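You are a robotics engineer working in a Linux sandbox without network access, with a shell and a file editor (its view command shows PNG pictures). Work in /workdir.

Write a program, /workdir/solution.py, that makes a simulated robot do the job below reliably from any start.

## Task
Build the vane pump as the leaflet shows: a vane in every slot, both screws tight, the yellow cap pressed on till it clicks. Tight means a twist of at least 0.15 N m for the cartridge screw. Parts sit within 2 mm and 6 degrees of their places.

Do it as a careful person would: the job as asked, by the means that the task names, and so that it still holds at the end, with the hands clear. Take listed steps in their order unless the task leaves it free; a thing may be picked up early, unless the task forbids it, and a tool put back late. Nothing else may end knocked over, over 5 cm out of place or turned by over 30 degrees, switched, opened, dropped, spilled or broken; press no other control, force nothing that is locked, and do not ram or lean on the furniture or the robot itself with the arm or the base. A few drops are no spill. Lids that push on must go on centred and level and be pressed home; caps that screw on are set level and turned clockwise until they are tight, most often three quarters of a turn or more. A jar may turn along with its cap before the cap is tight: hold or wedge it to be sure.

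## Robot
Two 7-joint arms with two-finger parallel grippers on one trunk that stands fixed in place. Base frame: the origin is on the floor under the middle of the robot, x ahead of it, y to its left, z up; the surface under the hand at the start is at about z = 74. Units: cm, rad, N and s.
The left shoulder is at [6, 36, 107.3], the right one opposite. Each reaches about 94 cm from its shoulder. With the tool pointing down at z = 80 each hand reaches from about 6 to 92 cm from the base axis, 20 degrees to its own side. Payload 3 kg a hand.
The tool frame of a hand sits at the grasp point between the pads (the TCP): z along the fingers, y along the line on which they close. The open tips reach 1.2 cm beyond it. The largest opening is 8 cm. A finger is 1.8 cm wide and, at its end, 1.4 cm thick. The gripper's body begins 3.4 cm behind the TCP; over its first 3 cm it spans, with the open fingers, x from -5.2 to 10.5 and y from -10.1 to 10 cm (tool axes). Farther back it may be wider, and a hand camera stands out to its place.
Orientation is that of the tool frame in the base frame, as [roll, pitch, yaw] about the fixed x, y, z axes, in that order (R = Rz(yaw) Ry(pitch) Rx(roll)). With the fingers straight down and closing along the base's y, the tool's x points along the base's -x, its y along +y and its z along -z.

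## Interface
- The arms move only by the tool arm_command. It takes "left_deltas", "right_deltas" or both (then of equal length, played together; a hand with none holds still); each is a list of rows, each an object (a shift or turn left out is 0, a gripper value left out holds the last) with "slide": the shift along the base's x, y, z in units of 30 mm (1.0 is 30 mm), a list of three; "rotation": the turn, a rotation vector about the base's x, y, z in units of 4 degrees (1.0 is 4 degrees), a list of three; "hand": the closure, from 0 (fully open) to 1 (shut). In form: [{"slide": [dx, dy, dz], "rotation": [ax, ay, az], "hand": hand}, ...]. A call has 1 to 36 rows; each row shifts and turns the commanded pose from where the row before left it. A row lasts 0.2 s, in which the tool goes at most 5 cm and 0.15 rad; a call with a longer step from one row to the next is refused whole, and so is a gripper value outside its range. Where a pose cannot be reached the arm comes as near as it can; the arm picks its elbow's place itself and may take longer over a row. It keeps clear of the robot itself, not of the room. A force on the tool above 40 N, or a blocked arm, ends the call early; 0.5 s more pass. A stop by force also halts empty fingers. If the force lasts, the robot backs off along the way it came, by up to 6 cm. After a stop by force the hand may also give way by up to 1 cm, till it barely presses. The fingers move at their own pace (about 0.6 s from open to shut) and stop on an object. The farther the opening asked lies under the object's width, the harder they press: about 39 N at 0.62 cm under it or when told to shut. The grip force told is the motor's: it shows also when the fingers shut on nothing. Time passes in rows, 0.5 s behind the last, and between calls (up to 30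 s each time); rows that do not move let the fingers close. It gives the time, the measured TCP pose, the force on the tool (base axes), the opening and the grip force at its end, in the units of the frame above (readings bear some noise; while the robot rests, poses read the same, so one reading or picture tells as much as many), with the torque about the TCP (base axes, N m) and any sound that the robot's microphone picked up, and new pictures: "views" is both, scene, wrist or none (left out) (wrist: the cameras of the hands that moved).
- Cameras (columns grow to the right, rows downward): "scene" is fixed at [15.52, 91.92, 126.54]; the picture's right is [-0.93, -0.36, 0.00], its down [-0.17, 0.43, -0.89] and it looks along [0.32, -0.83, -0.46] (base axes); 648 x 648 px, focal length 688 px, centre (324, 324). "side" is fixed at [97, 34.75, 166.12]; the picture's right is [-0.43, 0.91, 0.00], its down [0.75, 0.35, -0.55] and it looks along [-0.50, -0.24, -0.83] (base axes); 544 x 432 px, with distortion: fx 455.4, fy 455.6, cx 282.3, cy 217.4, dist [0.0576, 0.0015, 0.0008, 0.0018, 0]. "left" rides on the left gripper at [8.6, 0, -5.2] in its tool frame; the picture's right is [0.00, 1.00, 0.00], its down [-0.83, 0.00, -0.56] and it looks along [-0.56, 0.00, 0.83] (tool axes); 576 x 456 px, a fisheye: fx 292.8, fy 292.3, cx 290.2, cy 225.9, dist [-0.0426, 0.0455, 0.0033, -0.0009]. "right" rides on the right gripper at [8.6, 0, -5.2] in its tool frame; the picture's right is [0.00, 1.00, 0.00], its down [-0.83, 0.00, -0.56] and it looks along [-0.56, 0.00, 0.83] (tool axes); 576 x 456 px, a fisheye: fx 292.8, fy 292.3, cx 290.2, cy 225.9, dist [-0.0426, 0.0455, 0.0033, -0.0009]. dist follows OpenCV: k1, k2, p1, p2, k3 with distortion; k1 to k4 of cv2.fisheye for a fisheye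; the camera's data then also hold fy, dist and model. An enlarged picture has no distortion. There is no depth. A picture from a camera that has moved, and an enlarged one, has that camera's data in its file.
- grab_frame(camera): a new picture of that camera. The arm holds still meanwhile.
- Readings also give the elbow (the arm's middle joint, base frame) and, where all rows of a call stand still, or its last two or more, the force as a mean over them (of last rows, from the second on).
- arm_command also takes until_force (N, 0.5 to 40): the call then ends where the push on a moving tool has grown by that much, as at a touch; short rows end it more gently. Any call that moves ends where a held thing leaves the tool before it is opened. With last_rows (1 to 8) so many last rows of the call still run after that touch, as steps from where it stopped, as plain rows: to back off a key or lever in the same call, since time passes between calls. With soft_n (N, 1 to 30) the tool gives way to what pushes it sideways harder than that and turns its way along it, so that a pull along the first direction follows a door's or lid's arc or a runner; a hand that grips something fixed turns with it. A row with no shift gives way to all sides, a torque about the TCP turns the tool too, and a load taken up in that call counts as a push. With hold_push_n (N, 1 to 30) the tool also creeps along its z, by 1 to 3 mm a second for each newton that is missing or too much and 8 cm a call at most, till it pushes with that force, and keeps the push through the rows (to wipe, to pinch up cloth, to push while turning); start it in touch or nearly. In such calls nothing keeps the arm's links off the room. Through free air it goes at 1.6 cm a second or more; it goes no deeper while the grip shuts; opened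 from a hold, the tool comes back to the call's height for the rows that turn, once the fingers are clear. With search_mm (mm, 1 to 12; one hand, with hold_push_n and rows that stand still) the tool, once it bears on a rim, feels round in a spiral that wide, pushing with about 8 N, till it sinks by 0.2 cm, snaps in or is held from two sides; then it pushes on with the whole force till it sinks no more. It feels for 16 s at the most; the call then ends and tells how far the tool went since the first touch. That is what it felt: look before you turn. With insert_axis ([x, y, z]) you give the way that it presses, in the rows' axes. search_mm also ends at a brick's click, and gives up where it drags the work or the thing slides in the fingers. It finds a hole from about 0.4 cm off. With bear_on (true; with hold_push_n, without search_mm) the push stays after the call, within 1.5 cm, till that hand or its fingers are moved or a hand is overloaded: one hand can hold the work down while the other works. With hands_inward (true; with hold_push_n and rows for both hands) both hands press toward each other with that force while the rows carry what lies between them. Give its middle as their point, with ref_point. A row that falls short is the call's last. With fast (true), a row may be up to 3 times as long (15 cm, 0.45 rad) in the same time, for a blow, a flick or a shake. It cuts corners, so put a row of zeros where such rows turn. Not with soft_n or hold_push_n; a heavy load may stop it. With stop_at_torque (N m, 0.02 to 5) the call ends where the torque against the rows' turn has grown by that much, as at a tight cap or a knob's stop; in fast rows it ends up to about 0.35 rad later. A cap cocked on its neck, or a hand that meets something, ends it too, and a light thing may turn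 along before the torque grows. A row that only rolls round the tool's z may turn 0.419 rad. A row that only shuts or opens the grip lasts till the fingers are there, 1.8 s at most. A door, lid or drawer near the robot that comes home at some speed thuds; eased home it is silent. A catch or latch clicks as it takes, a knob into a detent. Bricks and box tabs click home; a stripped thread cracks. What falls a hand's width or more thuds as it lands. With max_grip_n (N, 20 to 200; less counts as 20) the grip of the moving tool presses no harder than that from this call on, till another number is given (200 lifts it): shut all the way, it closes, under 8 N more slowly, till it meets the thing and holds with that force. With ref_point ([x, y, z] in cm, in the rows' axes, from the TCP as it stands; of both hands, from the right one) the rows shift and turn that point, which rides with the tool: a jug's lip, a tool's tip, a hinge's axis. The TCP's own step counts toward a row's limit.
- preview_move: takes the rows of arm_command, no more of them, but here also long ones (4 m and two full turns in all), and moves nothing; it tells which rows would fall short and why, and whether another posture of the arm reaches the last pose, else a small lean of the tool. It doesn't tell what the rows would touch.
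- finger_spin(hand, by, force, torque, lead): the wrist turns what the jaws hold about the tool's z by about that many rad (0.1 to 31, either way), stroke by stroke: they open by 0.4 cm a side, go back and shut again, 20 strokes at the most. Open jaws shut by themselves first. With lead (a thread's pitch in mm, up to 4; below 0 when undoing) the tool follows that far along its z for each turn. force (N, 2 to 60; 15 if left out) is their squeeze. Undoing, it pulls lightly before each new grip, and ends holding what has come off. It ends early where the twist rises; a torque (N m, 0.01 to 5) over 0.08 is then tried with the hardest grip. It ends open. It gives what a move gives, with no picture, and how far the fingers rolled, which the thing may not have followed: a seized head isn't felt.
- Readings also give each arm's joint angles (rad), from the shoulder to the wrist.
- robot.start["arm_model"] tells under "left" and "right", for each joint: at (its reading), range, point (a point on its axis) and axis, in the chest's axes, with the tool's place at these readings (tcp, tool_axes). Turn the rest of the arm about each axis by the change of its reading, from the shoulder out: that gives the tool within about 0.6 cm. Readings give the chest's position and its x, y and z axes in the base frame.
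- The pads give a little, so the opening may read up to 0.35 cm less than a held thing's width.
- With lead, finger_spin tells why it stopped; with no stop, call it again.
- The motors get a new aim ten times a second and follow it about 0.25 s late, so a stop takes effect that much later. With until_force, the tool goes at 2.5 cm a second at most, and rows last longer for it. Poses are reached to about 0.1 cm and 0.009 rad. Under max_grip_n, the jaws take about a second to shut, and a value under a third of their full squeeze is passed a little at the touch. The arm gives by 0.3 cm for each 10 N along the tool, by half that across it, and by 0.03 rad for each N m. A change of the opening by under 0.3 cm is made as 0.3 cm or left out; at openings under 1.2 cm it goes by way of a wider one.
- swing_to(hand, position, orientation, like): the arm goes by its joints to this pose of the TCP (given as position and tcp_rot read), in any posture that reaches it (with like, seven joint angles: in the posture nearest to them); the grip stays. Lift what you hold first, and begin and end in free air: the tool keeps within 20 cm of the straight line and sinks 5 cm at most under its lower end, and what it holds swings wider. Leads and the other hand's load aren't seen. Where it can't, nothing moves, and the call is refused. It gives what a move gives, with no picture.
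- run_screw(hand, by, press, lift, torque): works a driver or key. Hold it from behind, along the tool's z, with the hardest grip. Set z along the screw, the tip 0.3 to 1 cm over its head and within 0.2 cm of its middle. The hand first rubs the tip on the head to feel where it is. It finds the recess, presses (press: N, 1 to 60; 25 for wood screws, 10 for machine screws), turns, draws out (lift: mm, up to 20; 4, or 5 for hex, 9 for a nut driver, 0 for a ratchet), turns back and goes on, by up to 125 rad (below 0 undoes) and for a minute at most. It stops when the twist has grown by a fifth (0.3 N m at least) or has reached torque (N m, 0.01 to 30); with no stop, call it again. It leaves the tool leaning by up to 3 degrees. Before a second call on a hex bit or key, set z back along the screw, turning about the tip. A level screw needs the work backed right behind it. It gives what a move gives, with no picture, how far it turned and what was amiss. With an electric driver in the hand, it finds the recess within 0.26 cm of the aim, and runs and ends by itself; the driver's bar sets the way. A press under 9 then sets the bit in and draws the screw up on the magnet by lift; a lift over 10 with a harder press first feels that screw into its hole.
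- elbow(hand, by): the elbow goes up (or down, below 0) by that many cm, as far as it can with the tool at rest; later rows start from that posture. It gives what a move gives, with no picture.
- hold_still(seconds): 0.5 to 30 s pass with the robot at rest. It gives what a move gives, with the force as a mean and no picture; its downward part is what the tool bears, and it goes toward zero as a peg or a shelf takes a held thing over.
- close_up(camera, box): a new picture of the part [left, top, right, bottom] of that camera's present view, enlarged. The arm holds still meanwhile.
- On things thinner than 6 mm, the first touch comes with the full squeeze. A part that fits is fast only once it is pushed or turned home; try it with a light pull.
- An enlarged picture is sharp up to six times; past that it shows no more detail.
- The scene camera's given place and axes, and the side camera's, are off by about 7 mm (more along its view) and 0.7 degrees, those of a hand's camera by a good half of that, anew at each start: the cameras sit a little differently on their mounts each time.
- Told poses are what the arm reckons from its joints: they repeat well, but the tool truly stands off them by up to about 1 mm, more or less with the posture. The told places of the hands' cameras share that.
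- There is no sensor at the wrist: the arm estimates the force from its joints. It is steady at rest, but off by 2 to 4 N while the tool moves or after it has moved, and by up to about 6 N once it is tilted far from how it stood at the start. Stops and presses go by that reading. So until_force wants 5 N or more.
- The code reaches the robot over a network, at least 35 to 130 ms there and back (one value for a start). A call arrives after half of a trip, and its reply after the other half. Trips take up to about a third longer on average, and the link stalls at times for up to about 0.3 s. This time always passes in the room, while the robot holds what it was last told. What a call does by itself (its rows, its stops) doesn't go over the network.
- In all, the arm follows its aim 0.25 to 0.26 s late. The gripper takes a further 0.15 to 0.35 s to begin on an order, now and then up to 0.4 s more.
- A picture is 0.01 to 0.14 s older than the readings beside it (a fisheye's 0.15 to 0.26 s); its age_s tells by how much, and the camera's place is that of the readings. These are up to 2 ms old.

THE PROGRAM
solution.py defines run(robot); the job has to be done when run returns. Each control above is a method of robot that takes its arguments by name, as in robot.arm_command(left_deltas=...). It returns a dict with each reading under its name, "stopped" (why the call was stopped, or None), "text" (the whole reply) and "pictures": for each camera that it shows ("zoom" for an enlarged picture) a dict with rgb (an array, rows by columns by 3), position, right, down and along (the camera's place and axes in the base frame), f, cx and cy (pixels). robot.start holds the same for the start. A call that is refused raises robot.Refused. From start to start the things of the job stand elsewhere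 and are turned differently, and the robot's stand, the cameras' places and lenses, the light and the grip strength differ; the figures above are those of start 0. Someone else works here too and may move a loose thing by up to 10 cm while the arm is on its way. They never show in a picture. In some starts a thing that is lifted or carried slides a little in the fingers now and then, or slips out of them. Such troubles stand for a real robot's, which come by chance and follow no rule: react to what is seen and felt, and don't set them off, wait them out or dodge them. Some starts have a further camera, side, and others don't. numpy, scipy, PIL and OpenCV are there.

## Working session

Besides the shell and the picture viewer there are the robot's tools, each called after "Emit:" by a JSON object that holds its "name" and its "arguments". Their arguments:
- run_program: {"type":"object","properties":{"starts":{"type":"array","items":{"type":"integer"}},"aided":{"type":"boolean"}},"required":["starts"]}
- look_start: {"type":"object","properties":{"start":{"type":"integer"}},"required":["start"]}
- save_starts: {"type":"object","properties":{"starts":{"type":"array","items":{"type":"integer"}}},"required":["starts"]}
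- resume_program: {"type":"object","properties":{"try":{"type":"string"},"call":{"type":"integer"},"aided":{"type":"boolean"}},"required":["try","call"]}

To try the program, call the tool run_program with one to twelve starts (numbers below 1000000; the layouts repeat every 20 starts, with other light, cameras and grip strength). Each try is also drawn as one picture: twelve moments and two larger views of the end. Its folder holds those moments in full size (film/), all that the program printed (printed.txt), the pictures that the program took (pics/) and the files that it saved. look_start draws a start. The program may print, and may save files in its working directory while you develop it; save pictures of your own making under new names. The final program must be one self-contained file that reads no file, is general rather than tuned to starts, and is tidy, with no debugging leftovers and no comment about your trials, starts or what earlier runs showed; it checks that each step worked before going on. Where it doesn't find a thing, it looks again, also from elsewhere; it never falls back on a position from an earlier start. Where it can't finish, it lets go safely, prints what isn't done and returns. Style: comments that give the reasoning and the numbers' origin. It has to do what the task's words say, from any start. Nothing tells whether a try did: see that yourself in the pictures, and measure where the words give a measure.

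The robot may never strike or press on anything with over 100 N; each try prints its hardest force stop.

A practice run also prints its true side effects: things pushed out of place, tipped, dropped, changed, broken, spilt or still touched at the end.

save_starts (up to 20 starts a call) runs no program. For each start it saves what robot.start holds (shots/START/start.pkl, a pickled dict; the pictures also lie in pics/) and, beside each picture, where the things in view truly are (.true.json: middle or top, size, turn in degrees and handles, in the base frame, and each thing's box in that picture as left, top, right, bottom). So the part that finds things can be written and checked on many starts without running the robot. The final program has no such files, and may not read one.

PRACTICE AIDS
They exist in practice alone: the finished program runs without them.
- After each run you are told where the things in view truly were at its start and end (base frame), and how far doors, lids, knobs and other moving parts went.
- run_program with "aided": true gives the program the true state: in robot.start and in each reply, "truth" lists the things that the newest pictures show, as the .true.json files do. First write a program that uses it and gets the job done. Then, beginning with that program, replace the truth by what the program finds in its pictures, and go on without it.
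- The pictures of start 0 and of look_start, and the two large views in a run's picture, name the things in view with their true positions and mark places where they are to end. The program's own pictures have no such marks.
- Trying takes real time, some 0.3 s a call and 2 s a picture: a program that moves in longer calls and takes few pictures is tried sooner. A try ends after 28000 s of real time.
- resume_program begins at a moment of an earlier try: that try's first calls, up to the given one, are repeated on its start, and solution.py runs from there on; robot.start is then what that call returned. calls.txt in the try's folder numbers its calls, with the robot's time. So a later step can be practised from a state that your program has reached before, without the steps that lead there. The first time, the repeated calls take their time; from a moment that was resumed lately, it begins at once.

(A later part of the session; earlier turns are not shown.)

```bash
cd /workdir && cat src/00_head.py src/10_geom.py src/20_shapes.py src/30_view.py
```

```text
from collections import namedtuple

import cv2
import numpy as np
from scipy.optimize import least_squares
from scipy.spatial.transform import Rotation

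PI = np.pi
TABLE = 74.0                      # height of the bench top, from the task
UP = np.array([0.0, 0.0, 1.0])


# ---------------------------------------------------------------- geometry

def turn(vector):
    return Rotation.from_rotvec(vector).as_matrix()


def turn_between(a, b):
    """The rotation vector (base axes) that takes orientation a to b."""
    return Rotation.from_matrix(b @ a.T).as_rotvec()


def about_z(angle):
    return turn([0, 0, angle])


def tool_axes(yaw, tilt=0.0):
    """Fingers down, the camera on the side opposite to `yaw`; tilt > 0 lifts the camera."""
    return about_z(yaw) @ turn([0, tilt, 0]) @ np.diag([-1.0, 1.0, -1.0])


def wrap(angle, period=2 * PI):
    return (angle + period / 2) % period - period / 2


def heading(angle):
    return np.array([np.cos(angle), np.sin(angle), 0.0])


def at_height(point, z):
    return np.array([point[0], point[1], z], float)


def apart(a, b):
    """Distance as seen from above."""
    return float(np.hypot(a[0] - b[0], a[1] - b[1]))


def polar(radius, degrees, z=0.0):
    return radius * heading(np.radians(degrees)) + z * UP


class Pose:
    """A place `p` and axes `R`; `a * b` is b given in a's frame."""

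    def __init__(self, p=(0, 0, 0), R=np.eye(3)):
        self.p, self.R = np.array(p, float), R

    def __mul__(self, other):
        return Pose(self.out(other.p), self.R @ other.R)

    def inverse(self):
        return Pose(-self.p @ self.R, self.R.T)

    def out(self, points):
        return np.asarray(points) @ self.R.T + self.p

    def into(self, points):
        return (np.asarray(points) - self.p) @ self.R

    def raised(self, height):
        return Pose(self.p + height * UP, self.R)

    @property
    def yaw(self):
        return float(np.arctan2(self.R[1, 0], self.R[0, 0]))

    @property
    def lean(self):
        return float(np.arccos(np.clip(self.R[2, 2], -1, 1)))


def standing(point, yaw=0.0):
    return Pose(point, about_z(yaw))


def block(x, y, z, counts):
    return np.stack(np.meshgrid(*(np.linspace(*ends, n) for ends, n in zip((x, y, z), counts))), -1).reshape(-1, 3)


# ---------------------------------------------------------------- the parts' shapes
# Sizes are in cm, measured on enlarged pictures of the parts. A part's frame has its origin in
# the middle of its foot, z up and x along the long axis of the pump's flange. An edge is a row
# of points, each with its direction. Rims are given where the top face meets the chamfer.

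def arc(radius, z, count, centre=(0, 0), start=0.0, end=2 * PI):
    a = start + (np.arange(count) + 0.5) / count * (end - start)
    return np.stack([centre[0] + radius * np.cos(a), centre[1] + radius * np.sin(a), z + 0 * a,
                     -np.sin(a), np.cos(a), 0 * a], axis=1)


def line(a, b, count):
    a, b = np.array(a, float), np.array(b, float)
    t = (np.arange(count)[:, None] + 0.8) / (count + 0.6)
    return np.hstack([a + t * (b - a), np.tile((b - a) / np.linalg.norm(b - a), (count, 1))])


def placed(edges, pose):
    return np.hstack([pose.out(edges[:, :3]), edges[:, 3:] @ pose.R.T])


class Shape:
    """What a camera sees of a part: fixed edges, and the outlines of its round pieces.

    rounds are cylinders (radius, z0, z1) about z; boxes are (hx, hy, z0, z1). Both hide
    what lies behind them. period is the turn about z after which the part looks the same.
    """

    def __init__(self, edges=(), rounds=(), boxes=(), outlined=False, period=0.0):
        self.edges, self.rounds, self.boxes = list(edges), rounds, boxes
        self.outlined, self.period = outlined, period

    def contains(self, points):
        r, z = np.hypot(points[..., 0], points[..., 1]), points[..., 2]
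        inside = np.zeros(z.shape, bool)
        for radius, z0, z1 in self.rounds:
            inside |= (r < radius - 0.02) & (z > z0 + 0.02) & (z < z1 - 0.02)
        for hx, hy, z0, z1 in self.boxes:
            inside |= ((abs(points[..., 0]) < hx - 0.01) & (abs(points[..., 1]) < hy - 0.01)
                       & (z > z0) & (z < z1 - 0.01))
        return inside

    def seen(self, view, pose):
        """The edges that this view shows of the part at `pose`, in the part's frame."""
        eye = pose.into(view.camera().p)
        edges = list(self.edges)
        for radius, z0, z1 in self.rounds if self.outlined else ():
            side, away = np.arctan2(eye[1], eye[0]), np.hypot(eye[0], eye[1])
            if away > 1.5 * radius:
                for a in side + np.arccos(radius / away) * np.array([-1, 1]):
                    foot = radius * heading(a)
                    edges.append(line(foot + z0 * UP, foot + z1 * UP, int(2 + 5 * (z1 - z0))))
        edges = np.vstack(edges)
        rays = eye - edges[:, :3]
        rays /= np.linalg.norm(rays, axis=1, keepdims=True)
        track = edges[:, None, :3] + rays[:, None] * np.geomspace(0.1, 9, 40)[:, None]
        hidden = self.contains(track) | view.in_fingers(pose.out(track))
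        return edges[~hidden.any(axis=1) & view.shows(pose.out(edges[:, :3]))]


BOLT_CIRCLE = 3.6
PIN_ANGLES, SCREW_ANGLES = (66, 246), (114, 294)      # the leaflet's pins go in the wider holes
FACE = 3.6                                            # the body's top face over its foot
THICK = 2.2                                           # height of ring, rotor, vanes and plate
DISC = 0.78                                           # the plate's disc, round its hub
PIN_LONG, BUSH_TALL, CAP_TALL = 3.8, 2.0, 1.2
SHANK, HEAD = 4.0, 0.8                                # M8 x 40 socket screws


def bolt_holes(z, pin_radius, screw_radius):
    return [arc(radius, z, 12, polar(BOLT_CIRCLE, a))
            for radius, angles in ((pin_radius, PIN_ANGLES), (screw_radius, SCREW_ANGLES))
            for a in angles]


def ports(z, inner, outer, half, angles):
    edges = []
    for a in angles:
        edges += [arc(r, z, 5, (0, 0), *np.radians([a - half, a + half])) for r in (inner, outer)]
        edges += [line(polar(inner, b, z), polar(outer, b, z), 2) for b in (a - half, a + half)]
    return edges


def rotor_slots(z):
    one = np.vstack([line((1.345, y, z), (2.6, y, z), 4) for y in (-0.304, 0.304)]
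                    + [line((1.345, -0.3, z), (1.345, 0.3, z), 2), arc(2.625, z, 4, (0, 0), 0.15, 0.48)])
    return [placed(one, standing((0, 0, 0), k * PI / 5)) for k in range(10)]


def rotor_bore(z):
    return ([arc(0.92, z, 10, (0, 0), a - 0.8, a + 0.8) for a in (0, PI)]
            + [line((-0.55, y, z), (0.55, y, z), 10) for y in (-0.72, 0.72)])


def ring_top(z):
    oval = arc(1, z, 48) * [3.245, 2.868, 1, 3.245, 2.868, 1]
    return [arc(4.355, z, 48), oval] + bolt_holes(z, 0.503, 0.503)


def rectangle(hx, hy, z, counts):
    return ([line((-hx, y, z), (hx, y, z), counts[0]) for y in (-hy, hy)]
            + [line((x, -hy, z), (x, hy, z), counts[1]) for x in (-hx, hx)])


def handle():
    """The key's T-handle: a box of 7.6 x 1.6 x 2 cm with 4 mm chamfers, 8 cm over its tip."""
    edges = rectangle(3.4, 0.4, 10, (14, 3)) + rectangle(3.4, 0.4, 8, (14, 3))
    corners = [(3.4, 0.8), (3.8, 0.4), (3.8, -0.4), (3.4, -0.8)]
    corners += [(-x, -y) for x, y in corners]
    for a, b in zip(corners, corners[1:] + corners[:1]):
        edges += [line((*a, z), (*b, z), int(2 + 1.8 * apart(a, b))) for z in (8.4, 9.6)]
        edges.append(line((*a, 8.4), (*a, 9.6), 3))
    return edges


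SHAFT = [(0.87, FACE, 5.7), (0.5, 5.7, 7.8)]          # with two flats up to 5.7, then round
SHAFT_TOP = arc(0.444, 7.8, 12)
BODY = Shape([arc(4.45, FACE, 48), SHAFT_TOP] + bolt_holes(FACE, 0.48, 0.42)
             + ports(FACE, 2.115, 2.6, 16.8, (45, 135, 225, 315)), SHAFT, period=PI)
RING = Shape(ring_top(THICK), period=PI)
ROTOR = Shape(rotor_slots(THICK) + rotor_bore(THICK), period=PI)
PLATE = Shape([arc(4.39, DISC, 48), arc(1.72, THICK, 24), arc(1.013, THICK, 20)]
              + bolt_holes(DISC, 0.479, 0.479), [(1.75, DISC, THICK)], period=PI)
BUSH_TOP = Shape([arc(1.27, BUSH_TALL, 32), arc(0.635, BUSH_TALL, 20)])
BUSH = Shape(BUSH_TOP.edges + [arc(1.3, BUSH_TALL - 0.25, 16), arc(0.87, 0, 24), arc(0.6, 0, 16)],
             [(0.88, 0, BUSH_TALL - 0.25), (1.3, BUSH_TALL - 0.25, BUSH_TALL)], outlined=True)
CAP = Shape([arc(2.14, CAP_TALL - 0.08, 40), arc(2.14, 0, 40)], [(2.14, 0, CAP_TALL - 0.08)], outlined=True)
PIN = Shape([arc(0.28, PIN_LONG, 12), arc(0.4, PIN_LONG - 0.12, 12), arc(0.4, 0.12, 12), arc(0.28, 0, 12)],
            [(0.4, 0.12, PIN_LONG - 0.12)], outlined=True)
PIN_IN_HOLE = Shape([arc(0.28, PIN_LONG, 16), arc(0.4, PIN_LONG - 0.12, 16)],
                    [(0.4, 1.9, PIN_LONG - 0.12)], outlined=True)
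VANE_TOP = rectangle(0.56, 0.15, THICK, (8, 6)) + rectangle(0.6, 0.2, THICK - 0.05, (8, 6))
VANE_IN_RACK = Shape(VANE_TOP, boxes=[(0.6, 0.2, 0, THICK - 0.05)], period=PI)
VANE = Shape(VANE_TOP + rectangle(0.6, 0.2, 0.05, (8, 8))
             + [line((x, y, 0), (x, y, THICK), 8) for x in (-0.57, 0.57) for y in (-0.2, 0.2)],
             boxes=[(0.56, 0.2, 0.05, THICK - 0.05)], period=PI)
SCREW = Shape([arc(0.62, SHANK + HEAD, 20), arc(0.65, SHANK, 20), arc(0.25, 0, 10)],
              [(0.38, 0.3, SHANK), (0.65, SHANK, SHANK + HEAD)], outlined=True)
SCREW_HEAD = Shape(SCREW.edges[:2], SCREW.rounds[1:], outlined=True)
HANDLE = [(3.4, 0.4, 8.02, 9.98), (3.4, 0.79, 8.4, 9.6), (3.6, 0.6, 8.3, 9.7), (3.79, 0.4, 8.4, 9.6)]
KEY_IN_HOLE = Shape(handle(), boxes=HANDLE, period=PI)
KEY = Shape(handle(), [(0.32, 0, 8)], HANDLE, outlined=True, period=PI)

# The pump as it looks from above at its stages, in the body's frame.
PUMP_WITH_RING = Shape(ring_top(FACE + THICK) + [SHAFT_TOP], SHAFT, period=PI)
PUMP_WITH_ROTOR = Shape(rotor_slots(FACE + THICK) + [SHAFT_TOP], SHAFT, period=PI)
DECK = FACE + THICK + DISC                            # the plate's disc, on which the screws bear
PUMP_WITH_PLATE = Shape([arc(4.39, DECK, 48), arc(1.72, FACE + 2 * THICK, 24)] + bolt_holes(DECK, 0.479, 0.479),
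                        [(1.75, DECK, FACE + 2 * THICK)], period=PI)
PUMP_CLOSED = Shape([arc(4.39, DECK, 48)] + bolt_holes(DECK, 0.479, 0.479)[:2], [(2.14, DECK, 8.7)], period=PI)


# ---------------------------------------------------------------- seeing

# Where a hand's camera nominally sits, in tool axes (from the task). Its true mount is off by a
# few mm and is measured at each start: six numbers, a shift and a turn.
CAMERA = Pose([8.6, 0, -5.2], turn([0, -np.arcsin(0.5624), 0]) @ about_z(PI / 2))
TIP = 1.2                         # the fingers reach this far beyond the TCP


def pixels(lens, rays):
    """Where rays (camera axes) fall in a picture, be it a fisheye's or an enlarged one."""
    if lens.get("model") == "fisheye":
        r = np.hypot(rays[..., 0], rays[..., 1]) + 1e-9
        t = np.minimum(np.arctan2(r, rays[..., 2]), 1.3)
        scale = t * np.polyval([*lens["dist"][::-1], 1], t * t) / r
    else:
        scale = 1 / np.maximum(rays[..., 2], 1e-3)
    focal = [lens["f"], lens.get("fy", lens["f"])]
    return rays[..., :2] * scale[..., None] * focal + [lens["cx"] - 0.5, lens["cy"] - 0.5]


class View:
    """A picture of a hand's camera, with the tool's pose at that moment."""

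    def __init__(self, picture, tool, mount, opening):
        self.lens, self.tool, self.mount, self.opening = picture, tool, mount, opening
        self.rgb = picture["rgb"]
        # The square root evens out the grain between dark and bright parts.
        self.tone = cv2.GaussianBlur(np.sqrt(self.rgb.astype(np.float32) + 4), (0, 0), 1.0)

    def camera(self):
        return self.tool * Pose(CAMERA.p + self.mount[:3], turn(self.mount[3:]) @ CAMERA.R)

    def project(self, points):
        return pixels(self.lens, self.camera().into(points))

    def shows(self, points):
        uv = self.project(points)
        return ((uv > 4) & (uv < np.array(self.rgb.shape[1::-1]) - 5)).all(axis=-1)

    def sample(self, image, points):
        uv = self.project(points).astype(np.float32)
        return cv2.remap(image, uv[..., 0], uv[..., 1], cv2.INTER_LINEAR, borderMode=cv2.BORDER_REPLICATE)

    def in_fingers(self, points):
        x, y, z = np.moveaxis(self.tool.into(points), -1, 0)
        out = abs(y) - self.opening / 2
        flare = np.maximum(-z - 0.5, 0)
        return (abs(x) < 1.05) & (z < TIP + 0.1) & (out > 0.02) & (out < 1.5 + flare)

    def pixels_per_cm(self, point):
        return self.lens["f"] / np.linalg.norm(point - self.camera().p)


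def flat_grid(centre, half, step):
    """Points of a level square; the first index runs along x, the second along y."""
    a = np.arange(-round(half / step), round(half / step) + 1) * step
    x, y = np.meshgrid(a, a, indexing="ij")
    return np.asarray(centre) + np.stack([x, y, 0 * x], axis=-1)


def edge_field(view, grid):
    """Edges on a level plane as (cos, sin) of their doubled direction: bright on dark counts as
    dark on bright, since the metal's shade changes with the view. Strong edges saturate at 1."""
    image = view.sample(view.tone, grid)
    gx, gy = cv2.Scharr(image, -1, 0, 1) / 32, cv2.Scharr(image, -1, 1, 0) / 32
    field = np.dstack([(gy * gy - gx * gx).sum(axis=2), (-2 * gx * gy).sum(axis=2)])
    field *= (view.shows(grid) / ((gx * gx + gy * gy).sum(axis=2) + 0.04))[..., None]
    return cv2.GaussianBlur(field.astype(np.float32), (0, 0), 1.0)


def search(view, shape, guess, span, turns=(0.0,), count=3):
    """The best few poses within `span` cm of the guess, over the given turns about the vertical."""
    eye = view.camera().p
    edges = shape.seen(view, guess)
    if len(edges) < 8:
        return []
    plane = np.median(guess.out(edges[:, :3])[:, 2])
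    pivot = guess.out(np.mean([edge[:, 2].mean() for edge in shape.edges]) * UP)
    centre = eye + (pivot - eye) * (plane - eye[2]) / (pivot[2] - eye[2])

    def flatten(points):
        return (eye + (points - eye) * ((plane - eye[2]) / (points[:, 2:] - eye[2])) - centre)[:, :2]

    reach = 1.15 * np.linalg.norm(flatten(guess.out(edges[:, :3])), axis=1).max() + 0.3
    step = np.clip(reach / 70, 0.035, 0.08)
    half = int(reach / step)
    grid = flat_grid(centre, (half + int(span / step)) * step, step)
    field, found = edge_field(view, grid), []
    for angle in turns:
        pose = Pose(pivot + about_z(angle) @ (guess.p - pivot), about_z(angle) @ guess.R)
        world = placed(shape.seen(view, pose) if angle else edges, pose)
        at = flatten(world[:, :3])
        along = flatten(world[:, :3] + 0.01 * world[:, 3:]) - at
        doubled = 2 * np.arctan2(along[:, 1], along[:, 0])
        template = np.zeros((2 * half + 1, 2 * half + 1, 2), np.float32)
        cell = np.clip(np.rint(at / step).astype(int) + half, 0, 2 * half)
        np.add.at(template, tuple(cell.T), np.stack([np.cos(doubled), np.sin(doubled)], axis=1))
        score = cv2.matchTemplate(field, template, cv2.TM_CCORR) / max(len(world), len(edges))
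        best = np.unravel_index(score.argmax(), score.shape)
        shift = (np.array(best) - len(score) // 2) * step
        found.append((score.max(), angle, Pose(pose.p + [*shift, 0], pose.R)))
    kept = []
    for score, angle, pose in sorted(found, key=lambda item: -item[0]):
        if len(kept) < count and all(abs(angle - other) > 0.2 for other, _ in kept):
            kept.append((angle, pose))
    return [pose for _, pose in kept]


def nearest_edges(view, edges, window):
    """For each model point, the picture's edge across it within `window` pixels:
    its pixel, the direction across, and a weight that is 0 where there is none."""
    uv = view.project(edges[:, :3])
    along = view.project(edges[:, :3] + 0.01 * edges[:, 3:]) - uv
    along /= np.linalg.norm(along, axis=1, keepdims=True) + 1e-12
    across = along[:, ::-1] * [1, -1]
    steps = np.arange(-window - 1, window + 1.1, 0.5)
    profile = 0
    for aside in (-2, 0, 2):
        at = (uv[:, None] + steps[:, None] * across[:, None] + aside * along[:, None]).astype(np.float32)
        profile += cv2.remap(view.tone, at[..., 0], at[..., 1], cv2.INTER_LINEAR,
                             borderMode=cv2.BORDER_REPLICATE) / 3
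    slope, steps = np.linalg.norm(profile[:, 2:] - profile[:, :-2], axis=2), steps[1:-1]
    peak = (slope[:, 1:-1] >= slope[:, :-2]) & (slope[:, 1:-1] > slope[:, 2:])
    merit = peak * np.minimum(slope[:, 1:-1], 0.6) * np.exp(-0.5 * (steps[1:-1] / (0.6 * window)) ** 2)
    rows, best = np.arange(len(uv)), merit.argmax(axis=1) + 1
    before, top, after = (slope[rows, best + k] for k in (-1, 0, 1))
    offset = steps[best] + 0.25 * (before - after) / np.minimum(before - 2 * top + after, -1e-9)
    weight = (merit.max(axis=1) > 0) * (top > 0.15) * np.minimum(top / 0.6, 1)
    return uv + np.where(weight > 0, offset, 0)[:, None] * across, across, weight


def agreement(view, shape, pose):
    """The share of the shape's edges that the picture shows within 0.35 mm of their places."""
    edges = shape.seen(view, pose)
    if len(edges) < 8:
        return 0.0
    edges, scale = placed(edges, pose), view.pixels_per_cm(pose.p)
    at, across, weight = nearest_edges(view, edges, max(3, 0.1 * scale))
    miss = abs(((view.project(edges[:, :3]) - at) * across).sum(axis=1))
    return float(np.mean(np.minimum(2 * weight, 1) * (miss < max(1.0, 0.035 * scale))))


def refine(view, shape, pose, spread, axes=np.eye(3), windows=(0.14, 0.08, 0.04)):
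    """Pull the shape onto the picture's edges. `spread` is how far it may be off: three shifts
    and three turns along `axes`, 0 for what is known."""
    spread, scale = np.array(spread, float), view.pixels_per_cm(pose.p)
    free, x = spread > 0, np.zeros(np.count_nonzero(spread))

    def moved(x):
        change = np.zeros(6)
        change[free] = x * spread[free]
        return Pose(pose.p + axes @ change[:3], turn(axes @ change[3:]) @ pose.R)

    for window in windows:
        edges = shape.seen(view, moved(x))
        if len(edges) < 8:
            break
        window = max(2.0, window * scale)
        at, across, weight = nearest_edges(view, placed(edges, moved(x)), window)

        def misses(x):
            miss = ((view.project(moved(x).out(edges[:, :3])) - at) * across).sum(axis=1)
            return np.concatenate([miss * weight, x])

        x = least_squares(misses, x, loss="cauchy", f_scale=max(window / 4, 0.6), max_nfev=6).x
    return moved(x)


def locate(view, shape, guess, span, swing=None, rise=0.0):
    """The pose and agreement of a part within `span` of the guess, turned by up to `swing` from it
    (any way if left out). It is at the guess's height, or with `rise` about that much off it."""
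    period = shape.period if abs(guess.R[2, 2]) > 0.9 else 2 * PI
    swing = period / 2 if swing is None else swing
    turns = np.arange(-int(swing / 0.05), int(swing / 0.05) + 1) * 0.05
    spread = [0.5, 0.5, rise, rise / 30, rise / 30, 0.2 if period else 0]
    windows = (0.25, 0.2, 0.14, 0.08, 0.04) if rise else (0.14, 0.08, 0.04)
    poses = [refine(view, shape, pose, spread, windows=windows) for pose in search(view, shape, guess, span, turns)]
    return max([(pose, agreement(view, shape, pose)) for pose in poses] + [(guess, 0.0)], key=lambda item: item[1])


def height_of(view, shape, pose, heights):
    """Which of these heights over `pose` the part has, and its agreement there. Seen aslant, a
    small part that is higher looks like one that is nearer, so its place has to be known."""
    merits = [agreement(view, shape, refine(view, shape, pose.raised(height), [0.03, 0.03, 0, 0, 0, 0],
                                            windows=(0.06, 0.04))) for height in heights]
    smooth = np.convolve(np.pad(merits, 1, "edge"), [0.3, 0.4, 0.3], "valid")
    best = int(np.argmax(smooth - 0.1 * np.abs(heights)))
    return float(heights[best]), merits[best]


def fit_mount(views, shape, poses):
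    """The camera mount under which all views of one part on the bench agree on its pose.
    Sets the mount that the views share; returns the part's pose and the least agreement."""
    mount = views[0].mount
    middle = np.mean([pose.p for pose in poses], axis=0)
    x = np.concatenate([mount, middle[:2], [poses[0].yaw]])
    spread = np.array([0.4] * 3 + [0.008] * 3 + [9, 9, 9])         # the task's mounting errors
    for window in (3, 4, 3):
        seen = [shape.seen(view, pose) for view, pose in zip(views, poses)]
        found = [nearest_edges(view, placed(edges, pose), window)
                 for view, edges, pose in zip(views, seen, poses)]

        def misses(x):
            mount[:] = x[:6]
            pose = standing([x[6], x[7], TABLE], x[8])
            rows = [((view.project(pose.out(edges[:, :3])) - at) * across).sum(axis=1) * weight
                    for view, edges, (at, across, weight) in zip(views, seen, found)]
            return np.concatenate(rows + [x[:6] / spread[:6]])

        x = least_squares(misses, x, loss="soft_l1", x_scale=spread, max_nfev=20).x
        mount[:] = x[:6]
        pose = standing([x[6], x[7], TABLE], x[8])
        poses = [refine(view, shape, pose, [0.5, 0.5, 0, 0, 0, 0.2]) for view in views]
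    return pose, max(apart(pose.p, other.p) for other in poses)
```

```bash
cd /workdir && cat src/50_arm.py src/60_parts.py
```

```text
# ---------------------------------------------------------------- an arm

class Trouble(Exception):
    """A step didn't go as it should; it can be tried again after a fresh look."""


def hand_points(opening):
    """Points on the fingers and on the rest of the hand, in tool axes. The sizes are the task's,
    split up as a side view of the hand shows them."""
    profile = [(0, TIP), (0.7, TIP), (1.4, TIP), (1.4, 0.3), (1.35, -0.6), (1.8, -1.2), (2.2, -1.8), (2.5, -2.3)]
    fingers = [(x, side * (opening / 2 + out), z) for out, z in profile
               for x in (-0.9, -0.45, 0, 0.45, 0.9) for side in (-1, 1)]
    return np.array(fingers), HAND


HAND = np.vstack([block((-2.4, 2.4), (-10.2, 10.2), (-11, -3.4), (4, 15, 3)),        # palm
                  block((-5.2, -3), (-1.8, 1.8), (-8.5, -4.3), (2, 3, 3)),           # box on its back
                  block((7.4, 9.8), (-1.8, 1.8), (-5.1, -5.1), (2, 3, 1)),           # camera's face
                  block((8, 11.2), (-1.8, 1.8), (-9, -7.5), (3, 3, 2)),              # its back
                  block((3.5, 5.5), (-1, 1), (-7, -7), (2, 2, 1)),                   # its bracket
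                  block((-4.5, 4.5), (-9.5, 9.5), (-16, -12), (3, 7, 2)),            # flange and buttons
                  block((-6, 6), (-6, 6), (-30, -18), (4, 4, 4))])                   # wrist


class Arm:
    def __init__(self, robot, readings, side):
        self.robot, self.readings, self.side = robot, readings, side
        self.sign = 1 if side == "left" else -1
        self.shoulder = np.array([6, 36 * self.sign, 107.3])
        self.mount = np.zeros(6)
        self.lens, self.rested, self.heard = None, False, ""
        self.aim = self.pose()        # rows count from the pose last commanded, not from the one reached

    def read(self, name):
        return self.readings[f"{self.side}_{name}"]

    def pose(self):
        return Pose(self.read("position"), Rotation.from_euler("xyz", self.read("tcp_rot")).as_matrix())

    def azimuth(self, point):
        return float(np.arctan2(*(point - self.shoulder)[1::-1]))

    def yaw(self, pose):
        """The tool's yaw counted as the last joint must go: its 328 degrees lie 45 off centre."""
        middle = self.azimuth(pose.p - 20 * pose.R[:, 2]) - self.sign * PI / 4
        return middle + wrap(np.arctan2(-pose.R[0, 1], pose.R[1, 1]) - middle)

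    def stretch(self, pose):
        """From the shoulder to the wrist, which lies 20.7 cm behind the TCP and 8.8 cm aside
        (from the arm's model). The arm is straight at 71.9 cm."""
        behind = pose.p - 20.7 * pose.R[:, 2] - self.shoulder
        along = behind @ pose.R[:, 2]
        return float(np.hypot(along, np.sqrt(behind @ behind - along ** 2) - 8.8))

    def reaches(self, pose):
        off_centre = self.yaw(pose) - self.azimuth(pose.p - 20 * pose.R[:, 2]) + self.sign * PI / 4
        slant = PI - pose.lean
        return 18 < self.stretch(pose) < 70.3 and abs(off_centre) < 2.65 - 0.3 * slant

    def track(self, start, goal, step):
        """Poses from start to goal, at most `step` cm and 0.14 rad apart. The way curves round the
        shoulder: a straight one may pass so near to it that the elbow can't fold enough."""
        ends = np.array([(apart(pose.p, self.shoulder), self.azimuth(pose.p), pose.p[2]) for pose in (start, goal)])
        length = np.linalg.norm((ends[1] - ends[0]) * [1, ends[:, 0].max(), 1])
        yaws = self.yaw(start), self.yaw(goal)
        leans = [about_z(-yaw) @ pose.R for yaw, pose in zip(yaws, (start, goal))]
        tilting = turn_between(*leans)
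        angle = np.hypot(yaws[1] - yaws[0], np.linalg.norm(tilting))
        count, poses = int(np.ceil(max(length / step, angle / 0.14, 1))), []
        for t in np.arange(1, count + 1) / count:
            radius, azimuth, z = ends[0] + t * (ends[1] - ends[0])
            poses.append(Pose(at_height(self.shoulder + radius * heading(azimuth), z),
                              about_z(yaws[0] + t * (yaws[1] - yaws[0])) @ turn(t * tilting) @ leans[0]))
        return poses

    def call(self, control, **arguments):
        try:
            reply = getattr(self.robot, control)(**arguments)
        except self.robot.Refused as refusal:
            self.aim = self.pose()
            raise Trouble(f"{control} was refused: {refusal}")
        self.readings.update(reply)
        self.heard += str(reply.get("heard", ""))
        self.rested = control != "arm_command"
        return reply

    def play(self, rows, **options):
        for first in range(0, len(rows), 36):
            reply = self.call("arm_command", **{f"{self.side}_deltas": rows[first:first + 36]}, **options)
            if reply["stopped"]:
                break
        return reply

    def move(self, *goals, step=4.5, opening=None, **options):
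        """Go through the goals. Returns whether the last was reached with no stop."""
        rows = []
        for goal in goals:
            for pose in self.track(self.aim, goal, step):
                rows.append({"slide": ((pose.p - self.aim.p) / 3).tolist(),
                             "rotation": (np.degrees(turn_between(self.aim.R, pose.R)) / 4).tolist()})
                self.aim = pose
        if opening is not None:
            rows[0]["hand"] = 1 - opening / 8
        stopped = self.play(rows, **options)["stopped"]
        now = self.pose()
        miss, skew = np.linalg.norm(now.p - self.aim.p), np.linalg.norm(turn_between(now.R, self.aim.R))
        if stopped or miss > 0.25 or skew > 0.02:
            self.aim = now
        return not stopped and miss < 0.6 and skew < 0.05

    def settle(self, goal, within=0.035):
        """The joints stick by up to a millimetre at the tool; small extra steps take most of it out."""
        for _ in range(3):
            now = self.pose()
            miss, skew = goal.p - now.p, turn_between(now.R, goal.R)
            if np.hypot(*miss[:2]) < within and np.linalg.norm(skew) < 0.008:
                break
            self.aim = Pose(goal.p - 0.8 * miss, turn(-0.8 * skew) @ goal.R)
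            self.move(goal)

    def set_jaws(self, opening):
        self.play([{"hand": 1 - opening / 8}])
        return self.read("opening")

    def rest(self):
        """A picture is up to 0.26 s old, so one taken right after a move shows the end of the move."""
        if not self.rested:
            self.call("hold_still", seconds=0.5)

    def view(self, picture):
        return View(picture, self.pose(), self.mount, self.read("opening"))

    def look_round(self):
        self.rest()
        self.lens = self.call("grab_frame", camera=self.side)["pictures"][self.side]
        return self.view(self.lens)

    def look(self, point, radius):
        """An enlarged picture of what lies within `radius` of a point."""
        self.rest()
        ray = (self.pose() * Pose(CAMERA.p + self.mount[:3], CAMERA.R)).into(point)
        height, width = self.lens["rgb"].shape[:2]
        # Under a sixth of the picture's width, enlarging shows no more.
        half = int(np.clip(self.lens["f"] * np.arctan(radius / np.linalg.norm(ray)), width / 12, height / 2 - 1))
        u, v = np.clip(pixels(self.lens, ray), half, [width - half, height - half]).astype(int).tolist()
        reply = self.call("close_up", camera=self.side, box=[u - half, v - half, u + half, v + half])
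        return self.view(reply["pictures"]["zoom"])


# ---------------------------------------------------------------- the parts and how to hold them

# shape:  its edges when it stands free
# solids: (radius, half thickness or None if round, bottom, top) of the pieces that make it up
# grips:  (distance from its axis, angle in degrees, what the jaws read) of the places to grip it upright
# tips:   how high over its foot the finger tips are then
Kind = namedtuple("Kind", "shape solids grips tips")


def all_round(width):
    return [(0, degrees, width) for degrees in range(0, 180, 18)]


KINDS = {
    "pin": Kind(PIN, [(0.4, None, 0, PIN_LONG)], all_round(0.7), 2.3),
    # The ring is wider than the jaws open: one finger goes into its bore.
    "ring": Kind(RING, [(4.4, None, 0, THICK)],
                 [(3.77, 0, 1.25), (3.77, 180, 1.25), (3.585, 90, 1.6), (3.585, 270, 1.6)], 1.1),
    # Rotor, vane and bush are held by their top only, as the fingers can't follow them in.
    "rotor": Kind(ROTOR, [(2.7, None, 0, THICK)], all_round(5.35), 1.25),
    "vane": Kind(VANE, [(0.6, 0.2, 0, THICK)], [(0, 90, 0.35)], 1.4),
    "plate": Kind(PLATE, [(4.4, None, 0, DISC), (2.12, None, DISC, 1.45), (1.8, None, 1.45, THICK)],
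                  all_round(4.18), 0.95),
    "bush": Kind(BUSH, [(0.88, None, 0, 1.75), (1.3, None, 1.75, BUSH_TALL)], all_round(2.55), 1.3),
    "screw": Kind(SCREW, [(0.39, None, 0.1, SHANK), (0.65, None, SHANK, SHANK + HEAD)], all_round(1.25), SHANK + 0.2),
    "cap": Kind(CAP, [(2.14, None, 0, CAP_TALL)], all_round(4.18), 0.25),
    "key": Kind(KEY, [(0.33, None, 0, 8), (3.8, 0.8, 8, 10)], [(0, 90, 1.57)], 8.1),
}
ROUND_ABOUT = np.radians(np.arange(0, 360, 18))
# In rack or holder: what shows of a part, and how high its foot is over the bench.
RACKED = {"pin": (PIN_IN_HOLE, 0.6), "vane": (VANE_IN_RACK, 0.5), "key": (KEY_IN_HOLE, 0.6)}
# The other ways in which a part comes to rest: the lean of its axis, and its turn about the axis.
# Screw, bush and key slope as they lie, being thicker at the top.
RESTS = {"pin": [(PI / 2, 0)], "vane": [(PI / 2, PI / 2), (PI / 2, 0)], "bush": [(PI / 2 - 0.235, 0), (PI, 0)],
         "screw": [(PI / 2 - 0.068, 0)], "key": [(PI / 2 - 0.058, PI / 2)]}
PRONE = ("screw", "key")          # these don't stand on their tips

# With the fingers at the bench, the hand can tilt 0.92 rad with the camera up and 0.65 rad with
# it down. So what lies is taken at nearly the first tilt, and stands when the hand has the second.
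STEEP, SWING = 0.86, 1.51
# Grips across a part that isn't upright: how far from its foot, the tilts, and a cost.
ACROSS = {"screw": [(SHANK + HEAD / 2, (0, 0.3, 0.75), 0), (2.7, (0, 0.3), 1), (1.3, (0, 0.3), 2)],
          "pin": [(3.1, (0, 0.75, STEEP), 0), (1.9, (0, 0.3), 0), (0.3, (0,), 1)],
          "vane": [(1.8, (STEEP,), 0), (1.1, (0, 0.3), 0), (-0.2, (0,), 1.5), (2.4, (0,), 1.5)],
          "bush": [(1.87, (0, 0.75, STEEP), 0), (0.3, (0, STEEP), 1)],
          "key": [(5.5, (0, 0.75), 0), (6.8, (0,), 0.5)]}

Grip = namedtuple("Grip", "tool width cost")


def tool_at(tips, yaw, tilt):
    """The tool's pose with the finger tips' lowest corner as low as `tips`, and their middle over it."""
    R = tool_axes(yaw, tilt)
    return Pose(tips - TIP * R[:, 2] + 0.9 * abs(np.sin(tilt)) * UP, R)


def corners(solid):
    radius, half, bottom, top = solid
    if half is None:
        return np.vstack([arc(radius, z, 16, start=-PI / 16, end=31 * PI / 16)[:, :3] for z in (bottom, top)])
    return block((-radius, radius), (-half, half), (bottom, top), (3, 2, 2))


class Part:
    """A loose part. `known` is "exactly" after a close look, "roughly" for one that shows but
    fits no resting pose (it leans on something), and None where it has to be looked for."""

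    def __init__(self, name, pose, racked=False, known=None, failed=()):
        self.name, self.kind = name, KINDS[name]
        self.pose, self.racked, self.known = pose, racked, known
        self.failed = list(failed)    # (side, tool pose) of grips that came to nothing

    @property
    def upright(self):
        return self.pose.lean < 0.4

    @property
    def ready(self):
        """Whether it can go into the pump in one grip. A lying screw can: it is turned up on the way."""
        return self.known == "exactly" and (self.upright or self.name == "screw")

    @property
    def shape(self):
        return RACKED[self.name][0] if self.racked else self.kind.shape

    @property
    def length(self):
        return self.kind.solids[-1][3]

    def middle(self):
        """Of an upright key, the handle is what counts."""
        return self.pose.out((9 if self.name == "key" and self.upright else self.length / 2) * UP)

    def size(self):
        if self.name == "key":
            return 4.0 if self.upright else 6.3
        return max(np.hypot(solid[0], self.length / 2) for solid in self.kind.solids)

    def outline(self):
        """Points on its surface, in its own frame."""
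        return np.vstack([corners(solid) for solid in self.kind.solids])

    def bottom(self):
        return float(self.pose.out(self.outline())[:, 2].min())

    def resting(self, R):
        """Its pose in orientation R with its middle over the origin and its lowest point at z = 0."""
        return Pose(at_height(-R @ (self.length / 2 * UP), -(self.outline() @ R[2]).min()), R)

    def rests(self):
        leans = [(0, 0)] * (self.name not in PRONE) + RESTS.get(self.name, [])
        return [self.resting(turn([0, lean, 0]) @ about_z(spin)) for lean, spin in leans]

    def likenesses(self):
        """Poses in which it looks the same: pin and vane end for end, round things upside down turned."""
        if self.pose.lean > 2.6:
            return [self.pose * standing((0, 0, 0), angle) for angle in np.arange(0, 2 * PI, PI / 4)]
        flipped = self.pose * Pose(self.length * UP, turn([PI, 0, 0]))
        return [self.pose] + [flipped] * (self.name in ("pin", "vane"))

    def bearing(self):
        """The way in which its top points, seen from above; upside down, a way fixed in the part."""
        x, y, _ = self.pose.R[:, 2] if self.pose.lean < 2.6 else -self.pose.R[:, 0]
        return float(np.arctan2(y, x))

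    def stood_up(self):
        """Its orientations when turned toward upright as far as one grip allows, the best first.
        One upside down gets only onto its side, and may be left to fall the last bit."""
        swings = (self.pose.lean, SWING) if self.pose.lean < 1.6 else (SWING, SWING - 0.12)
        return [turn(swing * heading(self.bearing() - PI / 2)) @ self.pose.R for swing in swings]

    def posts(self):
        """Upright cylinders (x, y, radius, top) that enclose it."""
        posts = []
        for solid in self.kind.solids:
            radius, half, bottom, top = solid
            half = half or radius
            highest, inset = self.pose.out(corners(solid))[:, 2].max(), min(half, (top - bottom) / 2)
            counts = (int(1.5 * (radius - half) / half) + 1, 1, 1 if self.upright else 6)
            centres = self.pose.out(block((half - radius, radius - half), (0, 0), (bottom + inset, top - inset), counts))
            posts += [(x, y, half, highest) for x, y, _ in centres]
        return posts

    def width(self, way, station=None):
        """What the jaws read when they close this way on it, `station` from its foot."""
        points = np.vstack([corners(solid) for solid in self.kind.solids
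                            if station is None or solid[2] - 0.9 < station < solid[3] + 0.9])
        return float(np.ptp(self.pose.out(points) @ way)) - 0.06

    def grips(self):
        """The ways to take it. A tilt gets past obstacles and farther out."""
        grips = []
        if self.upright:
            for radius, degrees, width in self.kind.grips:
                point = self.pose.out(polar(radius, degrees, self.kind.tips))
                for yaw in self.pose.yaw + np.radians(degrees) + np.array([-PI / 2, PI / 2]):
                    grips += [Grip(tool_at(point, yaw, tilt), width, 12 * abs(tilt) + (radius and width - 1.25))
                              for tilt in ((0,) if self.name == "key" else (0, 0.3, -0.2))]
            return grips
        ways = [(station, 0, 0, tilts, cost) for station, tilts, cost in ACROSS[self.name]]
        if self.length < 6 and self.pose.lean < 2.6:      # by its ends, also off centre beside an obstacle
            ways += [(self.length / 2, aside, PI / 2, (0,), 2 + abs(aside)) for aside in (0, -0.6, 0.6, -1, 1)
                     if abs(aside) < self.kind.solids[-1][0] + 0.41]
        bearing, floor = self.bearing(), self.bottom()
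        for station, aside, angle, tilts, cost in ways:
            point = self.pose.out(station * UP) + aside * heading(bearing + PI / 2)
            point[2] = max(point[2] - 0.6, floor + 0.08)
            width = self.width(heading(bearing + angle + PI / 2), None if angle else station)
            for yaw in bearing + angle + np.array([0, PI]):
                # The shift brings the low corner of a tilted pad, not its middle, to the part.
                grips += [Grip(tool_at(point - 0.9 * np.sin(tilt) * np.cos(tilt) * heading(yaw), yaw, tilt),
                               width, cost + tilt) for tilt in tilts if tilt < 0.5 or self.known != "roughly"]
        return grips

    def failures_at(self, point):
        return sum(apart(tool.p, point) < self.size() + 1.5 for _, tool in self.failed)

    def open_to(self, width):
        return min(width + (2.2 if self.known == "roughly" else 1.2), 8)


def let_go_at(width):
    """Jaws open by at least 3 mm, and go to openings under 1.2 cm by way of wider ones."""
    return max(width + 0.55, 1.25)


def clearance(posts, points):
    """How far the points are from every post (x, y, radius, top)."""
    low, high = points.min(axis=0), points.max(axis=0)
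    near = posts[(posts[:, :2] + posts[:, 2:3] > low[:2] - 3).all(axis=1)
                 & (posts[:, :2] - posts[:, 2:3] < high[:2] + 3).all(axis=1) & (posts[:, 3] > low[2] - 3)]
    beside = np.hypot(points[:, :1] - near[:, 0], points[:, 1:2] - near[:, 1]) - near[:, 2]
    return np.maximum(beside, points[:, 2:] - near[:, 3]).min(initial=3)


def room_for(posts, tool, opening):
    """What is left round the hand beyond a margin of 0.5 mm at the fingers and 5 mm elsewhere.
    The bench's height is known exactly, so half of that margin does there."""
    fingers, hand = (tool.out(points) for points in hand_points(opening))
    if fingers[:, 2].min() < TABLE + 0.04 or hand[:, 2].min() < TABLE + 0.25:
        return -np.inf
    return min(clearance(posts, fingers) - 0.05, (clearance(posts, hand) - 0.5) / 2)
```

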